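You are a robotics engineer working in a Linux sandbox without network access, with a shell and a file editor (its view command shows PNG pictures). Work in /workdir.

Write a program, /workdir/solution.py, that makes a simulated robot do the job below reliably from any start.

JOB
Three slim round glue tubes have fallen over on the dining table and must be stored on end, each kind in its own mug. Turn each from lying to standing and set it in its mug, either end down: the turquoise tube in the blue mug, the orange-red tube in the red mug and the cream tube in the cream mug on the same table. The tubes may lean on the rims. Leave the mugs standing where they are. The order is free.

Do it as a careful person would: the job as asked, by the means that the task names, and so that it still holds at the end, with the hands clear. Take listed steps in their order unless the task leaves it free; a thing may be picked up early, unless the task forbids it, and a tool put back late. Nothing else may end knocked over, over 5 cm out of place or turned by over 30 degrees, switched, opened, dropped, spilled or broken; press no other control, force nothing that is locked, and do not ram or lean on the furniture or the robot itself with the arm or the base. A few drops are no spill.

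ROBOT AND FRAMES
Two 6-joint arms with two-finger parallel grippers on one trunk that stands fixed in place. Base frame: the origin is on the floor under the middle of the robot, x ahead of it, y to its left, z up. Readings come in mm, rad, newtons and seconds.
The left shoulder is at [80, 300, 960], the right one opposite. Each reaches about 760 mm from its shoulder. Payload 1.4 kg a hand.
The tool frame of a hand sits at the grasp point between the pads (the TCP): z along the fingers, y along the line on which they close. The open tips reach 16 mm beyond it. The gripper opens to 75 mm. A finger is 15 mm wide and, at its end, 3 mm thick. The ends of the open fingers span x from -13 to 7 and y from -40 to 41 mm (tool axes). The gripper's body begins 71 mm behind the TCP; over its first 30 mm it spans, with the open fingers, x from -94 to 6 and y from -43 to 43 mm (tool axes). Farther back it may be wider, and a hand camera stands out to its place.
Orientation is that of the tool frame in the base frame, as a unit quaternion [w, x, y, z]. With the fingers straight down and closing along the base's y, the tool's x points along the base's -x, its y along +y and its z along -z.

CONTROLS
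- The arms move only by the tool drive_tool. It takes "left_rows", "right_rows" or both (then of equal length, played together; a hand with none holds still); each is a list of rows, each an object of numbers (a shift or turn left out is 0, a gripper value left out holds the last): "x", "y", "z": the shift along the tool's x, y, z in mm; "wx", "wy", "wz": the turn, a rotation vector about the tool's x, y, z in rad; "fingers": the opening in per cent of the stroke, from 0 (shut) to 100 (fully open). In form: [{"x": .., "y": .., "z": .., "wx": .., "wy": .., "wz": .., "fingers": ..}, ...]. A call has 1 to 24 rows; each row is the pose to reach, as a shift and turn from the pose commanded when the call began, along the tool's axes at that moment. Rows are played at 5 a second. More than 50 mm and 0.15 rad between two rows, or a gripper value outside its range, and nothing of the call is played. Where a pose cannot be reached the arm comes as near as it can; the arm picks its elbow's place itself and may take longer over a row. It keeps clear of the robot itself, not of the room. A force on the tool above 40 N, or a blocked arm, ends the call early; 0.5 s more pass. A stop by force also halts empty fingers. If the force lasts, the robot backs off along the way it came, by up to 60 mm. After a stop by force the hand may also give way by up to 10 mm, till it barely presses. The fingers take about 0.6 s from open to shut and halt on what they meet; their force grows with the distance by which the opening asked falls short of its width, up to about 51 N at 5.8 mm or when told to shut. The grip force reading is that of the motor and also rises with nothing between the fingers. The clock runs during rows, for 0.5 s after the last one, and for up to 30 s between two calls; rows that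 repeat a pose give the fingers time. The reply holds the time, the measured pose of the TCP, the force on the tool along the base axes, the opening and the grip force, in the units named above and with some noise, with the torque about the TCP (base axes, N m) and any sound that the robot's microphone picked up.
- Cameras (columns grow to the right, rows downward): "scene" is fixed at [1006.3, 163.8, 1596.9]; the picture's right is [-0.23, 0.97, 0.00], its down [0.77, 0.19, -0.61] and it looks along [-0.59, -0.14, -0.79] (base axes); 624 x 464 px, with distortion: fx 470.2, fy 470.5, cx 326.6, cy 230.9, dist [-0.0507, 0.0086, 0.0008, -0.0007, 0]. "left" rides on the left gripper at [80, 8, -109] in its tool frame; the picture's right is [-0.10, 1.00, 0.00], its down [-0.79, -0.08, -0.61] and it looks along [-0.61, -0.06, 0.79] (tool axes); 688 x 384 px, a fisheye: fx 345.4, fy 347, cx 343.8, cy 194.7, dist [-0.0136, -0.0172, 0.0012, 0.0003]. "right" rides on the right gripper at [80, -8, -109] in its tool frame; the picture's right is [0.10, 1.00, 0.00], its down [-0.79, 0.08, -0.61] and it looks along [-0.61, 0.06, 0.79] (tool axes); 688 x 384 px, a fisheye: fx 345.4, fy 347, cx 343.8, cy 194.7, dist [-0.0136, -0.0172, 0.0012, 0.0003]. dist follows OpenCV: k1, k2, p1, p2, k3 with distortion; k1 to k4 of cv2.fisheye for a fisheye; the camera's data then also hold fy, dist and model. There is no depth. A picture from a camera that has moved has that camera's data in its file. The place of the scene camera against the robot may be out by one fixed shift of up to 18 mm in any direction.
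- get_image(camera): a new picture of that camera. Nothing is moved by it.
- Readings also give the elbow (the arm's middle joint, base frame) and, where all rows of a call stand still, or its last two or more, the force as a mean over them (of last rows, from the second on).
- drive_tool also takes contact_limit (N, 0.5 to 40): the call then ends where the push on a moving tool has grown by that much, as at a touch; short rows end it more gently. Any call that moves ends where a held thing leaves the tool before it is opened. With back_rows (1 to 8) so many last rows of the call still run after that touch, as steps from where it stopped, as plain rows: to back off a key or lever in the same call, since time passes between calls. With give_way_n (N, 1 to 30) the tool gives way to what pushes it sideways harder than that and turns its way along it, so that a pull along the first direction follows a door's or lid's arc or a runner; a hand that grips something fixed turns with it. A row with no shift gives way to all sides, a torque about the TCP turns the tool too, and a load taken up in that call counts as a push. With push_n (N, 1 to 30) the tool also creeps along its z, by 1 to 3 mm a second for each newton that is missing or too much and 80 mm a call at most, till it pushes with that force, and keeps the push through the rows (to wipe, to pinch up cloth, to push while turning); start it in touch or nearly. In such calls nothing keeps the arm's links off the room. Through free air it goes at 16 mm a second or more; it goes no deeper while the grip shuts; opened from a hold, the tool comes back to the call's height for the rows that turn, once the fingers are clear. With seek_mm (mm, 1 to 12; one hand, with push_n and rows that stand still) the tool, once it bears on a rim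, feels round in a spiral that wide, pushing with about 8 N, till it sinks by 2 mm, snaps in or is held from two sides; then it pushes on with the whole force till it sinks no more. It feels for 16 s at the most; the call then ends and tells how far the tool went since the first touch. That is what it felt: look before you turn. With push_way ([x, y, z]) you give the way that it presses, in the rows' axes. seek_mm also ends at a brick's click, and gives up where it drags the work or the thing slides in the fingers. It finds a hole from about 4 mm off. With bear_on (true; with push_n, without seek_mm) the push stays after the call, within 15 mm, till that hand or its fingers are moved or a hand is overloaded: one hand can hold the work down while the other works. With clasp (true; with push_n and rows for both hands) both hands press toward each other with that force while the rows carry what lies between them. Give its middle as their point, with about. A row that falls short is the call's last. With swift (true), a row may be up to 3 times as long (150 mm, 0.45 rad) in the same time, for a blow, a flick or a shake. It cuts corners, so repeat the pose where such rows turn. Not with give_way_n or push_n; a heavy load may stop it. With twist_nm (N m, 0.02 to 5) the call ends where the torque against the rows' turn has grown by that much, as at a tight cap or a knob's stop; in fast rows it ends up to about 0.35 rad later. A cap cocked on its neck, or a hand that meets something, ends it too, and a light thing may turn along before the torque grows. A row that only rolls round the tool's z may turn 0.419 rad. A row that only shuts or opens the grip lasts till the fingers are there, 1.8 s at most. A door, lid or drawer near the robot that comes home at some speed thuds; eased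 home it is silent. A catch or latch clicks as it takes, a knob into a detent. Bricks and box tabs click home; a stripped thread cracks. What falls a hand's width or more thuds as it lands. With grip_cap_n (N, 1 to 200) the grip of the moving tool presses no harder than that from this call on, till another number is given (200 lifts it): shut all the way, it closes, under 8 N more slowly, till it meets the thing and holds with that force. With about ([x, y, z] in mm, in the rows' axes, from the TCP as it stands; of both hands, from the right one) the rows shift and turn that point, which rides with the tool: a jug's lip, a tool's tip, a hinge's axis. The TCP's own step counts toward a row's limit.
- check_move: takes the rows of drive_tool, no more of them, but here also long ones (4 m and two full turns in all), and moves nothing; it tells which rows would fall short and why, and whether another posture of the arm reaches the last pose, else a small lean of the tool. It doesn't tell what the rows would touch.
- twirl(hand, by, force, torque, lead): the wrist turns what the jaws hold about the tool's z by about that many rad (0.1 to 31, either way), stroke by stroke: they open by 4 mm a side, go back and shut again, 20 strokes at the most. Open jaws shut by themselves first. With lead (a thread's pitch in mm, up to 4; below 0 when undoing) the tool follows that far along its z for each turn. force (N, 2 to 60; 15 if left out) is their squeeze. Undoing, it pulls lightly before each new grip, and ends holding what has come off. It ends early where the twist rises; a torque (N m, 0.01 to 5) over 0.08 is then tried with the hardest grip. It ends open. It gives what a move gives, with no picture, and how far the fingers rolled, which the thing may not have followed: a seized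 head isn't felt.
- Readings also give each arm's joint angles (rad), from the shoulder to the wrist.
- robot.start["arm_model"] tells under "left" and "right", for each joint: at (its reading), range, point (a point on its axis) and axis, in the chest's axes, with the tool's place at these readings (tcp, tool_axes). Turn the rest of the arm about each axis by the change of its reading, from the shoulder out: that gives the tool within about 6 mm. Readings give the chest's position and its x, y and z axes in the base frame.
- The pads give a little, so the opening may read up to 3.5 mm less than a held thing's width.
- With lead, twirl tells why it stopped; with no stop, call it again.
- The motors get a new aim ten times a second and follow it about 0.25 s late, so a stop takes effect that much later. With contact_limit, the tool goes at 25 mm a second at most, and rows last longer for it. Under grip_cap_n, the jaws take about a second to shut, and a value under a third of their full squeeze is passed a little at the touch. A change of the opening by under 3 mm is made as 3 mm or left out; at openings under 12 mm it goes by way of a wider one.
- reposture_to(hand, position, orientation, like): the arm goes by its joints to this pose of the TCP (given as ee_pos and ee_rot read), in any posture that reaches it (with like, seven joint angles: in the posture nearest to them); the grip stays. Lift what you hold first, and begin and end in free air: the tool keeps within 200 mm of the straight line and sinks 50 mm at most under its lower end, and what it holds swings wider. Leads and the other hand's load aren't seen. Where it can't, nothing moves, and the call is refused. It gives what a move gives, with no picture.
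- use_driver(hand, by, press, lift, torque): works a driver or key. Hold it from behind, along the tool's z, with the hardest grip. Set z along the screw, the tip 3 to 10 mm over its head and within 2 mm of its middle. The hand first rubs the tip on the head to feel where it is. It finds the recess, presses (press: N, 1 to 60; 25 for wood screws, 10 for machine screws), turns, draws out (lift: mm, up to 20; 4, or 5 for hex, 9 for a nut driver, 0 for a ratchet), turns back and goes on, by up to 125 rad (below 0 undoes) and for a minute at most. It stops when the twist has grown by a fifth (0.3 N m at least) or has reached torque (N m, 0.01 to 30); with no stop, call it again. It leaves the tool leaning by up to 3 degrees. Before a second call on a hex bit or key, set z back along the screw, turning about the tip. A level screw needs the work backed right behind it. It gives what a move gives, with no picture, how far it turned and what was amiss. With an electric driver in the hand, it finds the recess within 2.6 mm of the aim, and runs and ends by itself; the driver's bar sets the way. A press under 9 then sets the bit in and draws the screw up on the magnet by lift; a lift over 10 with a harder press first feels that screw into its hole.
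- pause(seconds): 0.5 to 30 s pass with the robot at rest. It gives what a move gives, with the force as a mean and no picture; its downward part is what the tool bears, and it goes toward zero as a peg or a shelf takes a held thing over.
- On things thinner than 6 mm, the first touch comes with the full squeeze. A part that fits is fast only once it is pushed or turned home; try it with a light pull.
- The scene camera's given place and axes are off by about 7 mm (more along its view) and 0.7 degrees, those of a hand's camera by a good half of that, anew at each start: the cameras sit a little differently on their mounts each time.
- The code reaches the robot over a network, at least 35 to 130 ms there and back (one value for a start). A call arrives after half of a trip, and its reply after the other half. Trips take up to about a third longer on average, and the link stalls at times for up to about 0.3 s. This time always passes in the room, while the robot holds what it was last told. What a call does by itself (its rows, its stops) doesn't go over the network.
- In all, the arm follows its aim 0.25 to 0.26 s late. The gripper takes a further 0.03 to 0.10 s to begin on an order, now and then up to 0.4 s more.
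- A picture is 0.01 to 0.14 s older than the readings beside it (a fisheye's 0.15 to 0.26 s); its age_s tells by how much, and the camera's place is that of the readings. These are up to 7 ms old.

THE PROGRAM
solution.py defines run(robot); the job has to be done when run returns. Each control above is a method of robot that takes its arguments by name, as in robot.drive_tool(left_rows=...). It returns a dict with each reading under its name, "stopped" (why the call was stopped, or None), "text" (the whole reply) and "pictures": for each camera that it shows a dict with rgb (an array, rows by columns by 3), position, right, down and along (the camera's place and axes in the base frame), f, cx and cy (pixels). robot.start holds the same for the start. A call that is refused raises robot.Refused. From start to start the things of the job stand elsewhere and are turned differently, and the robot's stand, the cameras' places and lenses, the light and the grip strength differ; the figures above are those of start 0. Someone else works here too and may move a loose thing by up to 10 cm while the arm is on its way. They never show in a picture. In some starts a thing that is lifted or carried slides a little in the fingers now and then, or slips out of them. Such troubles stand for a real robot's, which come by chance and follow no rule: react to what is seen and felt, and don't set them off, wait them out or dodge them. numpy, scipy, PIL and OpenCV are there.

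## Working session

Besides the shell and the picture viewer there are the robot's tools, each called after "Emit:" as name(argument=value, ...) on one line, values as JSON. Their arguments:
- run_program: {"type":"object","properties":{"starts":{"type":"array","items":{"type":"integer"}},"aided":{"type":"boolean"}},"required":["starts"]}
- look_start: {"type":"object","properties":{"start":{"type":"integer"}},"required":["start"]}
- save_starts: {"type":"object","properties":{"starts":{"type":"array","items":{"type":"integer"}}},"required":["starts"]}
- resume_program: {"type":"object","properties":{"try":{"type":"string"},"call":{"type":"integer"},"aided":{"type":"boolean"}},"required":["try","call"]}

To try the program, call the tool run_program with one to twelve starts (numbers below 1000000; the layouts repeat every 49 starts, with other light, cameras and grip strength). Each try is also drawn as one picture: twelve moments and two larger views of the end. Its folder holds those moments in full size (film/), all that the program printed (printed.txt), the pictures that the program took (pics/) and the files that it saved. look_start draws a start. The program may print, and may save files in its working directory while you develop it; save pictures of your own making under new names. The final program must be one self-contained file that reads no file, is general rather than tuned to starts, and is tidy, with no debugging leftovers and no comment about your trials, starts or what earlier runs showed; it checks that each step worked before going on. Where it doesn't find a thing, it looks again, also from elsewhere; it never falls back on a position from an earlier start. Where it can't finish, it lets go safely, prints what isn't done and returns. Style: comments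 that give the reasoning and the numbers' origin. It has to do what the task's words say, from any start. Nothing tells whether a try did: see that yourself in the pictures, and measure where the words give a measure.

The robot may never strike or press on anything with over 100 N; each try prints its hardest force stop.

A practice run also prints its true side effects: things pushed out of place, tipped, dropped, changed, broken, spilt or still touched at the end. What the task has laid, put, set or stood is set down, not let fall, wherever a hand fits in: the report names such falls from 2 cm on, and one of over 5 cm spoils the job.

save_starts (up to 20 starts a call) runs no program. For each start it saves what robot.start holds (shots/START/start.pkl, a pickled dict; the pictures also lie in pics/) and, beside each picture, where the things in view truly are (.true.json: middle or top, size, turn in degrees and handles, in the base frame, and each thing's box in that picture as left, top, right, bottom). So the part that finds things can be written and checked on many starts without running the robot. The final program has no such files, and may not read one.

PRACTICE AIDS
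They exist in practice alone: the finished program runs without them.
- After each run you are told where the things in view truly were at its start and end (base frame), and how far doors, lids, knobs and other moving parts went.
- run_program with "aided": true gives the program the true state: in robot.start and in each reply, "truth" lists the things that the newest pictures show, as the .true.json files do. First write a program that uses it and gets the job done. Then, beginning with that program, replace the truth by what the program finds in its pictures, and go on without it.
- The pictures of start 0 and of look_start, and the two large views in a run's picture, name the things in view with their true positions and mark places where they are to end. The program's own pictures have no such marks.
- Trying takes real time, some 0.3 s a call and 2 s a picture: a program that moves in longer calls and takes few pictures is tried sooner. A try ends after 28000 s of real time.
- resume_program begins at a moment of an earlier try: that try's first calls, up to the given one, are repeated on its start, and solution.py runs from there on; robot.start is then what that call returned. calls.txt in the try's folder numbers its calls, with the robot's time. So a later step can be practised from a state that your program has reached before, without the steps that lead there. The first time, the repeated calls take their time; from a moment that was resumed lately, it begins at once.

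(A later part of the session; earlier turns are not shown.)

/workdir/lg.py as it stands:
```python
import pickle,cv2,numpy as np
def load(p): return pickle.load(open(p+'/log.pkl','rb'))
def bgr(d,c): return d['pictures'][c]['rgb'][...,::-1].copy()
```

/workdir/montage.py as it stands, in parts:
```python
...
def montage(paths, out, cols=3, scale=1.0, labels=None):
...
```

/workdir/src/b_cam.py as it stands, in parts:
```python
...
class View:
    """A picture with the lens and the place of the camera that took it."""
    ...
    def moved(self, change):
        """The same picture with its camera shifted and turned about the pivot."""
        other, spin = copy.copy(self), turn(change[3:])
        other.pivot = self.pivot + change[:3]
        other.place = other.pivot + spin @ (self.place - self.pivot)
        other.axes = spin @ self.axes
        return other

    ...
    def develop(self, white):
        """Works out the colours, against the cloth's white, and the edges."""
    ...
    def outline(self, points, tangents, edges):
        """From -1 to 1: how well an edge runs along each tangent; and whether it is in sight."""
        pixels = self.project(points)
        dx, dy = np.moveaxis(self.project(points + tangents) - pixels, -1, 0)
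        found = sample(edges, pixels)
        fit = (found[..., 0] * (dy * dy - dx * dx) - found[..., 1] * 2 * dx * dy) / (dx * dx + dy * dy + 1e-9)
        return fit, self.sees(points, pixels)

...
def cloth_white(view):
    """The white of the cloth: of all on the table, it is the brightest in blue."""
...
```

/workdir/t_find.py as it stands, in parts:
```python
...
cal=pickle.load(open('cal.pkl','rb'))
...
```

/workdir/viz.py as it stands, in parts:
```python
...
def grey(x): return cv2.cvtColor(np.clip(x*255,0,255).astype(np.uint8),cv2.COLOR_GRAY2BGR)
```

```bash
cd /workdir && python -c "
import pickle,numpy as np
d=pickle.load(open('shots/0/start.pkl','rb'))
for k,v in d.items():
    if k=='pictures':
        for c in v: print(c,{a:(b if a!='rgb' else b.shape) for a,b in v[c].items()})
    elif k!='text': print(k,v)
"; cat shots/0/pics/000_scene.true.json | head -c 3000; cat e1.py e2.py; cat runs/005_start3/printed.txt | cut -c1-220 | head -60
```

```text
stopped None
time 0.0
left_ee_pos [398.6, 300.3, 885.7]
left_ee_rot [0.003, 0.003, 1.0, 0.001]
left_force [0.4, -0.2, -0.1]
left_wrist_torque [-0.01, -0.03, 0.0]
left_opening 75.0
left_finger_force 0.0
left_joint angles [0.002, 0.466, 0.0, 1.627, 1.044, 1.573, -0.005]
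left_elbow [198.1, 299.8, 1196.0]
right_ee_pos [397.3, -300.5, 884.5]
right_ee_rot [0.001, -0.001, 1.0, 0.004]
right_force [-0.7, 0.5, 0.9]
right_wrist_torque [0.03, 0.01, 0.03]
right_opening 75.0
right_finger_force 0.0
right_joint angles [-0.003, 0.468, 0.0, 1.628, 1.044, 1.564, -0.005]
right_elbow [198.9, -301.0, 1196.0]
chest position [-0.0, -0.1, 960.0]
chest axes [[1.0, 0.0, 0.0], [0.0, 1.0, 0.0], [0.0, 0.0, 1.0]]
scene {'position': array([1006.3,  163.8, 1596.9]), 'right': array([-0.2344,  0.9721,  0.    ]), 'down': array([ 0.7725,  0.1863, -0.6071]), 'along': array([-0.5902, -0.1423, -0.7946]), 'f': 470.2, 'cx': 326.6, 'cy': 230.9, 'fy': 470.5, 'dist': array([-0.0507,  0.0086,  0.0008, -0.0007,  0.    ]), 'model': 'radial', 'age_s': 0.108, 'rgb': (464, 624, 3)}
right {'position': array([ 316.2, -309.7,  993.5]), 'right': array([-0.0994,  0.9951,  0.0061]), 'down': array([0.7861, 0.0747, 0.6136]), 'along': array([ 0.6101,  0.0657, -0.7896]), 'f': 345.4, 'cx': 343.8, 'cy': 194.7, 'fy': 347.0, 'dist': array([-0.0136, -0.0172,  0.0012,  0.0003]), 'model': 'fisheye', 'age_s': 0.232, 'rgb': (384, 688, 3)}
left {'position': array([316.9, 308.8, 994.1]), 'right': array([0.1038, 0.9946, 0.0023]), 'down': array([ 0.7826, -0.0831,  0.617 ]), 'along': array([ 0.6138, -0.0622, -0.787 ]), 'f': 345.4, 'cx': 343.8, 'cy': 194.7, 'fy': 347.0, 'dist': array([-0.0136, -0.0172,  0.0012,  0.0003]), 'model': 'fisheye', 'age_s': 0.204, 'rgb': (384, 688, 3)}
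arm_model {'left': {'at': [0.00087, 0.4653, 0.0, 1.62595, 1.04388, 1.57324, -0.00559], 'range': [[-2.58309, 3.01942], [-1.53589, 2.05949], [0.0, 0.0], [0.03491, 3.05433], [-1.53589, 1.53589], [0.03491, 3.10669], [-2.05949, 2.05949]], 'point': [[60.0, 300.0, -40.9], [80.0, 300.0, 0.0], [80.0, 300.0, 0.0], [198.5, 299.8, 235.9], [440.9, 299.6, 166.2], [480.8, 299.6, 92.4], [441.6, 299.7, 56.9]], 'axis': [[0.0, 0.0, -1.0], [0.0009, 1.0, 0.0], [0.0, 0.0, 0.0], [0.0009, 1.0, 0.0], [0.0009, 1.0, 0.0], [1.0, -0.0009, 0.0065], [-0.0065, -0.0024, 1.0]], 'slides': [False, False, False, False, False, False, False], 'tcp': [398.4, 300.3, -74.4], 'tool_axes': [[-1.0, 0.0066, -0.0065], [0.0066, 1.0, 0.0024], [0.0065, 0.0024, -1.0]]}, 'right': {'at': [-0.00384, 0.46705, 0.0, 1.62909, 1.04423, 1.56382, -0.00524], 'range': [[-2.58309, 3.01942], [-1.53589, 2.05949], [0.0, 0.0], [0.03491, 3.05433], [-1.53589, 1.53589], [0.03491, 3.10669], [-2.05949, 2.05949]], 'point': [[60.0, -300.0, -40.9], [80.0, -300.1, 0.0], [80.0, -300.1, 0.0], [198.8, -300.5, 235.7], [440.9, -301.4, 164.8], [480.5, -301.6, 90.9], [441.1, -301.2, 55.5]], 'axis': [[0.0, 0.0, 1.0], [0.0039, 1.0, 0.0], [0.0, 0.0, 0.0], [0.0039, 1.0, 0.0], [0.0039, 1.0, 0.0], [-1.0, 0.0039, -0.0014], [0.0015, 0.007, -1.0]], 'slides': [False, False, False, False, False, False, False], 'tcp': [397.3, -300.4, -75.6], 'tool_axes': [[-1.0, -0.0014, -0.0015], [-0.0014, 1.0, 0.007], [0.0015, 0.007, -1.0]]}}
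{"time_s": 0.0, "things": [{"name": "glue tube", "centre": [375.0, -70.0, 774.0], "size": [28.0, 28.0, 150.0], "yaw": -90.0, "tilt": 90, "foot_top_z": [760.0, 788.0], "box": [277, 190, 308, 248]}, {"name": "mug", "centre": [622.0, 98.0, 807.0], "size": [117.0, 78.0, 94.0], "yaw": 11.0, "tilt": 0, "foot_top_z": [760.0, 854.0], "handles": [[673.0, 107.0, 814.0]], "box": [321, 284, 365, 357]}, {"name": "glue tube", "centre": [345.0, 50.0, 774.0], "size": [28.0, 28.0, 150.0], "yaw": -90.0, "tilt": 90, "foot_top_z": [760.0, 788.0], "box": [334, 190, 360, 248]}, {"name": "mug", "centre": [448.0, 222.0, 807.0], "size": [117.0, 78.0, 94.0], "yaw": -136.0, "tilt": 0, "foot_top_z": [760.0, 854.0], "handles": [[411.0, 186.0, 814.0]], "box": [402, 235, 451, 296]}, {"name": "glue tube", "centre": [525.0, -150.0, 774.0], "size": [28.0, 28.0, 150.0], "yaw": -90.0, "tilt": 90, "foot_top_z": [760.0, 788.0], "box": [217, 234, 254, 299]}, {"name": "mug", "centre": [793.0, -27.0, 807.0], "size": [117.0, 78.0, 94.0], "yaw": 71.0, "tilt": 0, "foot_top_z": [760.0, 854.0], "handles": [[810.0, 21.0, 814.0]], "box": [208, 360, 275, 424]}, {"name": "mobile phone", "centre": [510.0, 420.0, 765.0], "size": [75.0, 150.0, 11.0], "yaw": -140.0, "tilt": 0, "foot_top_z": [760.0, 771.0], "box": [472, 290, 554, 351]}]}def tubes(d): return [(t['centre'],t['yaw'],t['tilt'],t['foot_top_z']) for t in d['truth'] if t['name']=='glue tube'][:1]
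def run(robot):
    tr=[t for t in robot.start['truth'] if t['name']=='glue tube']
    c=np.array(tr[0]['centre'])
    H=Hand(robot,'right'); L=Hand(robot,'left')
    H.joint([400,-300,980],pitched(0,0),'home'); L.joint([400,300,980],pitched(0,0))
    snap(robot,'home',['scene','right','left'])
    R=pitched(0,-12); g=c+[55,0,6]
    H.joint(g+[0,0,100],pitched(0,0),'over')
    snap(robot,'over',['right'])
    H.joint(g+[0,0,45],R,'pre')
    snap(robot,'pre',['right'])
    H.line(g+[0,0,12],R,tag='near')
    snap(robot,'near',['right'])
    for k in range(8):
        H.line(H.p-[0,0,3],tag='down')
    snap(robot,'touch',['right'])
    for k in range(4):
        H.line(H.p+[0,0,3],tag='up')
    H.play([(H.p,H.R)]*5,fingers=0,tag='shut')
    d=snap(robot,'shut',['right','scene']); print(tubes(d))
    H.line(H.p+[0,0,60],tag='lift')
    d=snap(robot,'lift',['right','scene']); print(tubes(d))
    H.joint([420,-200,980],pitched(10,10),'up')
    d=snap(robot,'p',['right','scene']); print(tubes(d))
    L.joint([430,200,1000],pitched(-60,40),'L')
    for p,az,t in [([480,-200,1020],10,45),([520,-200,1020],10,78),([560,-50,1020],28,78),([650,-300,1020],0,78),([760,-200,1020],8,78),([600,-200,1020],30,78),([600,-200,1020],-10,78),([560,-50,1020],28,78)]:
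        H.joint(p,pitched(az,t),tag='pose',fix=0)
        d=snap(robot,'p',['right','left','scene']); print(tubes(d))
def run(robot):
    H=Hand(robot,'right'); L=Hand(robot,'left')
    H.joint([400,-300,980],pitched(0,0)); L.joint([400,300,980],pitched(0,0))
    snap(robot,'home',['scene','right','left'])
    L.joint([440,230,930],pitched(-10,0)); robot.pause(seconds=0.5)
    snap(robot,'mug',['left'])
    H.joint([530,-30,930],pitched(30,18)); robot.pause(seconds=0.5)
    snap(robot,'mug',['right'])
    H.joint([450,-200,960],pitched(10,18))
    H.joint([590,-200,930],pitched(0,90),'side'); L.joint([450,60,1000],pitched(-90,20),'L'); robot.pause(seconds=0.5)
    snap(robot,'side',['left','scene']); LOG[-1][1]['r']=robot.pause(seconds=0.5)
    H.joint([400,-200,850],pitched(0,0),'side'); L.joint([430,60,960],pitched(-90,30),'L'); robot.pause(seconds=0.5)
    snap(robot,'side',['left','scene']); LOG[-1][1]['r']=robot.pause(seconds=0.5)
    H.joint([420,-200,850],pitched(90,0),'side'); robot.pause(seconds=0.5)
    snap(robot,'side',['left','scene']); LOG[-1][1]['r']=robot.pause(seconds=0.5)
    H.play([(H.p,H.R)]*4,fingers=35); 
    snap(robot,'side',['left','right','scene']); LOG[-1][1]['r']=robot.pause(seconds=0.5)
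    pickle.dump(LOG,open('log.pkl','wb'))
home t 1.8 at [ 399.9 -301.7  974.2] err [-0.1 -1.7 -5.8] rot [-0.1  0.9 -0. ] F [-1.2, -0.3, -1.6] open 75.0 0.0 stop  q [-0.0, 0.45, 1.29, 1.41, 1.57, -0.0]
home fix t 2.6 at [ 400.4 -300.4  980.3] err [ 0.4 -0.4  0.3] rot [ 0.2  0.  -0.1] F [6.3, 0.6, 0.5] open 75.0 0.1 stop  q [-0.0, 0.44, 1.28, 1.42, 1.57, 0.0]
 fix t 5.1 at [400.9 299.5 980.3] err [ 0.9 -0.5  0.3] rot [ 0.1 -0.1 -0. ] F [0.3, 0.4, -1.1] open 75.0 0.0 stop  q [0.0, 0.44, 1.28, 1.42, 1.57, 0.0]
over t 7.7 at [ 381.5 -118.2  889.7] err [1.7 2.  9.7] rot [ 0.8 -1.4  0. ] F [-2.0, -0.8, 0.1] open 75.0 0.0 stop  q [0.46, 0.54, 1.49, 1.08, 1.57, 0.46]
over fix t 8.5 at [ 379.5 -119.8  880.5] err [-0.5  0.2  0.5] rot [-0.2 -0.   0.1] F [-4.7, -3.3, 0.1] open 75.0 0.0 stop  q [0.46, 0.56, 1.49, 1.08, 1.57, 0.46]
pre t 9.9 at [ 379.2 -120.7  822.1] err [-0.7 -0.7 -2.9] rot [-0.9 -0.2 -0.1] F [-4.9, -1.6, -0.9] open 75.0 0.0 stop  q [0.43, 0.83, 1.35, 1.16, 1.5, 0.43]
pre fix t 10.7 at [ 380.7 -119.8  824.5] err [ 0.7  0.2 -0.5] rot [-0.   0.1 -0.1] F [-5.3, -0.9, 0.8] open 75.0 0.1 stop  q [0.42, 0.83, 1.33, 1.17, 1.48, 0.42]
near t 11.8 at [ 381.1 -119.4  794.5] err [1.1 0.6 2.5] rot [ 0.1 -0.1  0.2] F [-0.5, 0.2, 2.0] open 75.0 0.0 stop  q [0.42, 0.88, 1.37, 1.08, 1.48, 0.41]
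down t 12.6 at [ 380.8 -119.4  791.2] err [-0.3  0.  -0.3] rot [ 0.  -0.   0.1] F [0.6, 1.3, 1.4] open 75.0 0.1 stop  q [0.43, 0.88, 1.38, 1.07, 1.48, 0.41]
down t 13.4 at [ 381.5 -119.3  789.1] err [0.7 0.1 0.9] rot [-0.  -0.1 -0.1] F [-0.9, 0.2, 2.4] open 75.0 0.1 stop  q [0.43, 0.89, 1.38, 1.06, 1.48, 0.41]
down t 14.2 at [ 381.9 -119.2  786.3] err [0.4 0.1 0.2] rot [ 0.  -0.   0.1] F [0.1, 0.3, 1.2] open 75.0 0.1 stop  q [0.43, 0.9, 1.38, 1.06, 1.48, 0.41]
down t 14.9 at [ 381.8 -119.6  783.5] err [-0.1 -0.4  0.2] rot [0. 0. 0.] F [0.4, -0.3, 2.2] open 75.0 0.0 stop  q [0.42, 0.9, 1.38, 1.05, 1.48, 0.41]
down t 15.7 at [ 381.8 -119.3  780.5] err [0.  0.3 0. ] rot [0. 0. 0.] F [0.5, 0.6, 1.5] open 75.0 0.2 stop  q [0.43, 0.91, 1.38, 1.04, 1.48, 0.41]
down t 16.5 at [ 382.  -118.9  777.3] err [ 0.2  0.4 -0.2] rot [0. 0. 0.] F [0.1, -0.9, 1.5] open 75.0 0.1 stop  q [0.43, 0.92, 1.38, 1.03, 1.48, 0.41]
down t 17.2 at [ 381.9 -118.6  776.8] err [-0.1  0.3  2.5] rot [0. 0. 0.] F [-2.6, -1.1, 5.7] open 75.0 0.1 stop  q [0.43, 0.92, 1.38, 1.03, 1.48, 0.41]
down t 18.0 at [ 382.2 -118.6  776.6] err [0.3 0.  2.8] rot [0. 0. 0.] F [-0.1, 0.0, 3.4] open 75.0 0.1 stop  q [0.43, 0.92, 1.38, 1.03, 1.48, 0.41]
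up t 18.9 at [ 382.1 -118.6  776.9] err [-0.1  0.  -2.7] rot [0. 0. 0.] F [-1.2, 0.3, 2.9] open 75.0 0.0 stop  q [0.43, 0.92, 1.38, 1.03, 1.48, 0.41]
up t 19.6 at [ 382.3 -119.   777. ] err [ 0.2 -0.4 -2.9] rot [0. 0. 0.] F [1.4, 1.5, 1.4] open 74.9 0.1 stop  q [0.42, 0.92, 1.38, 1.03, 1.48, 0.41]
up t 20.4 at [ 382.3 -119.4  777.8] err [ 0.  -0.4 -2.2] rot [ 0.1  0.1 -0.1] F [0.8, 1.6, -1.5] open 75.0 0.1 stop  q [0.42, 0.91, 1.38, 1.03, 1.48, 0.41]
up t 21.2 at [ 380.7 -120.   778. ] err [-1.6 -0.6 -2.8] rot [-0.1  0.4  0. ] F [-0.6, 0.0, 0.3] open 75.0 0.1 stop  q [0.42, 0.92, 1.38, 1.04, 1.48, 0.41]
shut t 23.2 at [ 380.2 -119.5  778.2] err [-0.5  0.5  0.2] rot [0.1 0.1 0.1] F [4.3, 2.2, 0.1] open 27.0 51.0 stop  q [0.42, 0.91, 1.38, 1.04, 1.48, 0.41]
[([325.0, -118.0, 774.0], -92.0, 90, [760.0, 788.0])]
lift t 24.3 at [ 378.8 -121.   833.1] err [-1.4 -1.5 -5.1] rot [-0.1  0.5  0. ] F [0.2, -0.9, -2.2] open 27.0 50.5 stop  q [0.42, 0.82, 1.32, 1.21, 1.48, 0.41]
[([323.0, -119.0, 829.0], -92.0, 89, [814.0, 844.0])]
up t 26.4 at [ 419.7 -198.1  979.9] err [-0.3  1.9 -0.1] rot [ 0.1  0.6 -0.4] F [4.0, 2.6, -0.6] open 27.0 50.9 stop  q [0.27, 0.41, 1.31, 1.25, 1.58, 0.1]
up fix t 27.2 at [ 420.2 -199.9  983. ] err [0.2 0.1 3. ] rot [ 0.3 -0.3  0.3] F [5.3, 1.8, 2.1] open 27.0 50.8 stop  q [0.27, 0.4, 1.32, 1.24, 1.58, 0.09]
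[([368.0, -206.0, 957.0], -82.0, 112, [915.0, 999.0])]
L t 30.7 at [ 431.9  202.2 1003.9] err [1.9 2.2 3.9] rot [0.4 0.1 1. ] F [5.7, 0.6, 1.9] open 75.0 0.0 stop  q [0.11, 0.12, 1.68, 0.88, 1.04, -0.8]
L fix t 31.4 at [430.4 199.2 999.3] err [ 0.4 -0.8 -0.7] rot [-0.4 -0.2  0. ] F [4.4, -0.3, 2.0] open 75.0 0.1 stop  q [0.11, 0.11, 1.7, 0.86, 1.02, -0.8]
pose t 34.2 at [ 477.9 -199.8 1017.7] err [-2.1  0.2 -2.3] rot [-0.4  0.6  0.5] F [5.5, 1.5, 1.0] open 27.0 50.9 stop  q [0.25, 0.08, 1.74, 0.55, 1.62, 0.04]
[([447.0, -203.0, 966.0], -80.0, 146, [896.0, 1037.0])]
pose t 38.1 at [ 519.9 -201.3 1018.6] err [-0.1 -1.3 -1.4] rot [-0.2  0.3 -0.4] F [6.6, 2.5, -1.1] open 27.0 50.4 stop  q [0.23, -0.0, 2.27, -0.48, 1.64, 0.01]
[([521.0, -199.0, 959.0], -80.0, 178, [884.0, 1035.0])]
pose t 40.3 at [ 559.   -54.5 1026.6] err [-1.  -4.5  6.6] rot [ 0.5 -1.1 -0.4] F [-6.8, -4.2, -0.5] open 27.0 51.2 stop  q [0.45, 0.29, 1.92, -0.45, 1.54, -0.01]
[([562.0, -54.0, 967.0], -63.0, 178, [891.0, 1042.0])]
pose t 43.4 at [ 650.  -293.3 1021.6] err [0.1 6.7 1.6] rot [-0.1  0.1  0.8] F [-4.2, -0.2, 1.2] open 27.0 51.8 stop  q [0.01, 0.42, 1.74, -0.38, 1.57, -0.0]
[([653.0, -293.0, 963.0], -89.0, 178, [887.0, 1038.0])]
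pose t 46.6 at [ 761.5 -205.1 1024.5] err [ 1.5 -5.1  4.5] rot [-0.1 -0.1 -0.7] F [-12.0, -2.1, -3.4] open 27.0 51.1 stop  q [0.14, 0.92, 0.91, -0.05, 1.58, 0.0]
[([765.0, -207.0, 965.0], -83.0, 178, [889.0, 1040.0])]
pose t 50.2 at [ 604.3 -198.4 1008.3] err [  4.3   1.6 -11.7] rot [-0.1  1.4  0.2] F [6.5, 1.4, -0.6] open 27.0 50.8 stop  q [0.06, 0.35, 1.87, -0.39, 1.11, -0.1]
[([602.0, -195.0, 949.0], -60.0, 177, [873.0, 1025.0])]
pose t 53.8 at [ 599.4 -200.6 1018.8] err [-0.6 -0.6 -1.2] rot [-0.5 -0.1  0.6] F [1.3, -0.4, -0.2] open 27.0 51.2 stop  q [0.31, 0.32, 1.89, -0.41, 2.04, 0.1]
[([604.0, -202.0, 959.0], -99.0, 179, [883.0, 1034.0])]
pose t 56.2 at [ 560.3  -51.  1019.7] err [ 0.3 -1.  -0.3] rot [ 0.3 -0.1 -1. ] F [0.1, -1.0, -3.6] open 27.0 51.1 stop  q [0.46, 0.31, 1.9, -0.44, 1.56, 0.0]
[([562.0, -51.0, 959.0], -63.0, 178, [883.0, 1034.0])]
```

View /workdir/start0/pics/000_scene.png

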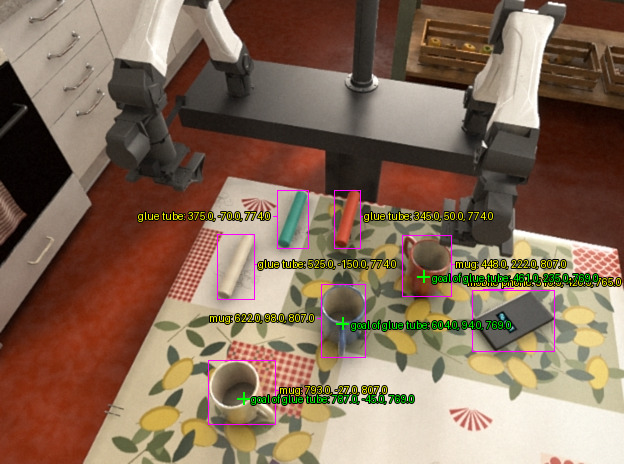

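```bash
cd /workdir && cat t_shape.py; cat t_v.py; python - <<'E'
from lg import *; from montage import montage
L=load('runs/007_start11')
ims=[]
for t,o in L:
    if t=='side': ims.append(bgr(o['left'],'left'))
L2=load('runs/005_start3')
for t,o in L2:
    if t in('pre','lift'): ims.append(bgr(o['right'],'right'))
montage(ims,'v/a.png',cols=2)
E
```

```text
from t_reg import *
from montage import montage
from kin import quat_R
L=load('runs/007_start11')
sc=mk(L[0][1]['scene'],'scene'); top,rest,n=align(sc,[mk(L[0][1][c],c) for c in('left','right')],True)
ims=[]
for k,o in L:
    if k!='side': continue
    _,(v,),n=align(top,[mk(o['left'],'left')]); r=o['r']; p=np.array(r['right_ee_pos']); R=quat_R(r['right_ee_rot'])
    # resample on tool plane facing the camera
    look=R.T@(v.place-p); ax=0 if abs(look[1])>abs(look[0]) else 1
    A,B=np.meshgrid(np.arange(-170,130,.5),np.arange(-330,50,.5))
    P=np.zeros(A.shape+(3,)); P[...,ax]=A+(0 if ax==0 else 20); P[...,2]=B
    if ax==1: P[...,0]=-43
    im=sample(v.rgb,v.project(p+P@R.T))[...,::-1].copy(); im=(255*(im/255.)**0.6).astype(np.uint8)
    off=0 if ax==0 else 20
    for a in range(-150,130,50): x=int((a-off+170)*2); cv2.line(im,(x,0),(x,760),(0,255,255),1); cv2.putText(im,str(a),(x+2,12),0,.45,(0,255,255))
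    for b in range(-300,50,50): y=(b+330)*2; cv2.line(im,(0,y),(600,y),(0,255,255),1); cv2.putText(im,str(b),(2,y-2),0,.45,(0,255,255))
    ims.append(im); print(n,look)
montage(ims[:3],'v/a.png',3)
montage([bgr(L[1][1]['left'],'left'),bgr(L[-1][1]['right'],'right'),bgr(L[-1][1]['left'],'left'),bgr(L[-3][1]['left'],'left')],'v/b.png',2)
exec(open('t_find.py').read().split('R={}')[0])
from viz import *; from montage import montage
ims=[]
import itertools
lo,hi=np.array([-20,-390,845.]),np.array([165,390,892.])
for s in (3,13,2,17,1,33):
    d=pickle.load(open(f'shots/{s}/start.pkl','rb')); v=View(d['pictures']['scene']).moved(cal[s][0])
    im=v.rgb[...,::-1].astype(np.uint8).copy(); im=(255*(im/255.)**0.6).astype(np.uint8)
    C=np.array(list(itertools.product(*zip(lo,hi))))
    for a in C:
        for b in C:
            if (a!=b).sum()==1:
                for p in v.project(np.linspace(a,b,25)): cv2.circle(im,p.round().astype(int).tolist(),1,(0,255,0),-1)
    ims.append(im[:330])
montage(ims,'v/a.png',3)
```

View /workdir/v/a.png

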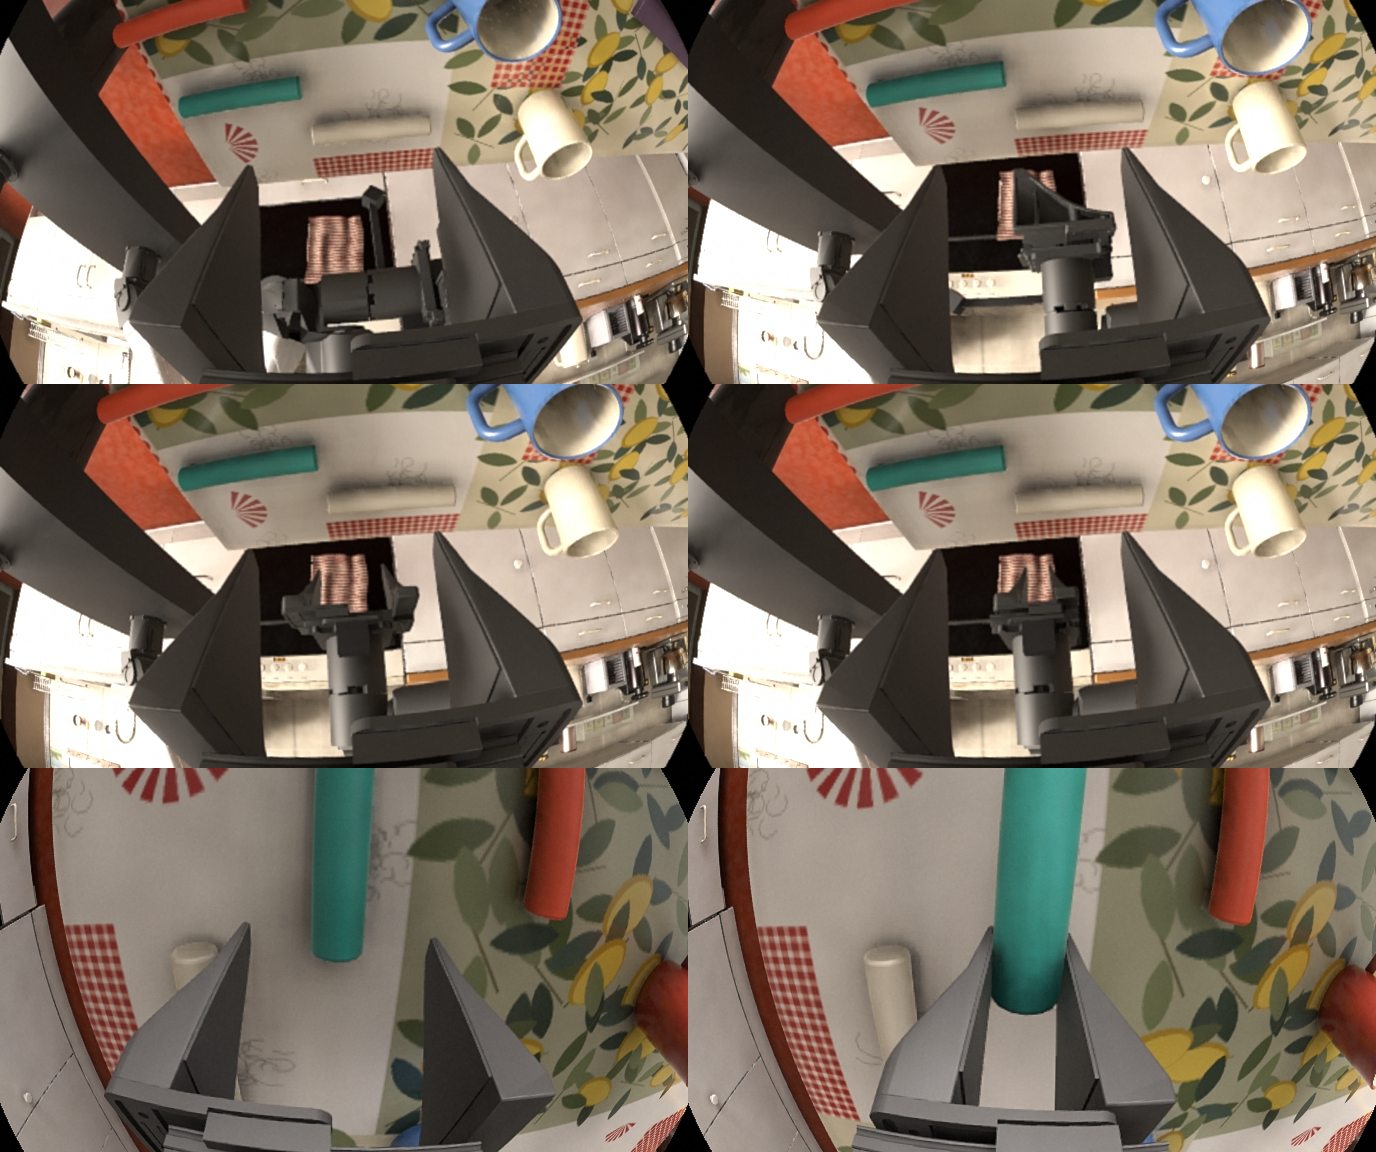

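```bash
cd /workdir && cat > t_v.py <<'E'
exec(open('t_find.py').read().split('R={}')[0])
from viz import *; from montage import montage
V=[]
for s in range(49):
    d=pickle.load(open(f'shots/{s}/start.pkl','rb')); v=View(d['pictures']['scene']).moved(cal[s][0]); v.develop(cloth_white(v)); V.append(v)
X,Z=np.meshgrid(np.arange(-140,230,2.),np.arange(760,930,2.))
S=0
for v in V:
    P=np.stack([X,0*X,Z],-1)[:,:,None]+np.linspace(-200,200,15)[:,None]*[0,1,0]
    f,seen=v.outline(P,np.array([0,1.,0]),v.edges); S=S+(f*seen).mean(-1)
S/=49
from scipy.ndimage import maximum_filter
for i,j in np.argwhere((S==maximum_filter(S,9))&(S>0.3)): print(X[i,j],Z[i,j],S[i,j])
a=cv2.resize(grey(S[::-1]),None,fx=4,fy=4)
Y,Z=np.meshgrid(np.arange(-500,500,2.),np.arange(760,930,2.))
S=0
for v in V:
    P=np.stack([0*Y,Y,Z],-1)[:,:,None]+np.linspace(20,130,8)[:,None]*[1,0,0]
    f,seen=v.outline(P,np.array([1.,0,0]),v.edges); S=S+(f*seen).mean(-1)
S/=49
for i,j in np.argwhere((S==maximum_filter(S,9))&(S>0.2)): print('y',Y[i,j],Z[i,j],S[i,j])
montage([a],'v/a.png',1)
E
python t_v.py
```

```text
162.0 794.0 0.4447027498051225
-82.0 856.0 0.3580765434580431
162.0 856.0 0.489445330064858
y 278.0 842.0 0.22367150425309085
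y -274.0 846.0 0.29362737000293143
y 438.0 850.0 0.2449296931598527
y -432.0 856.0 0.3641438938145417
y -330.0 856.0 0.21314051598101869
y 38.0 866.0 0.3065012819077011
```

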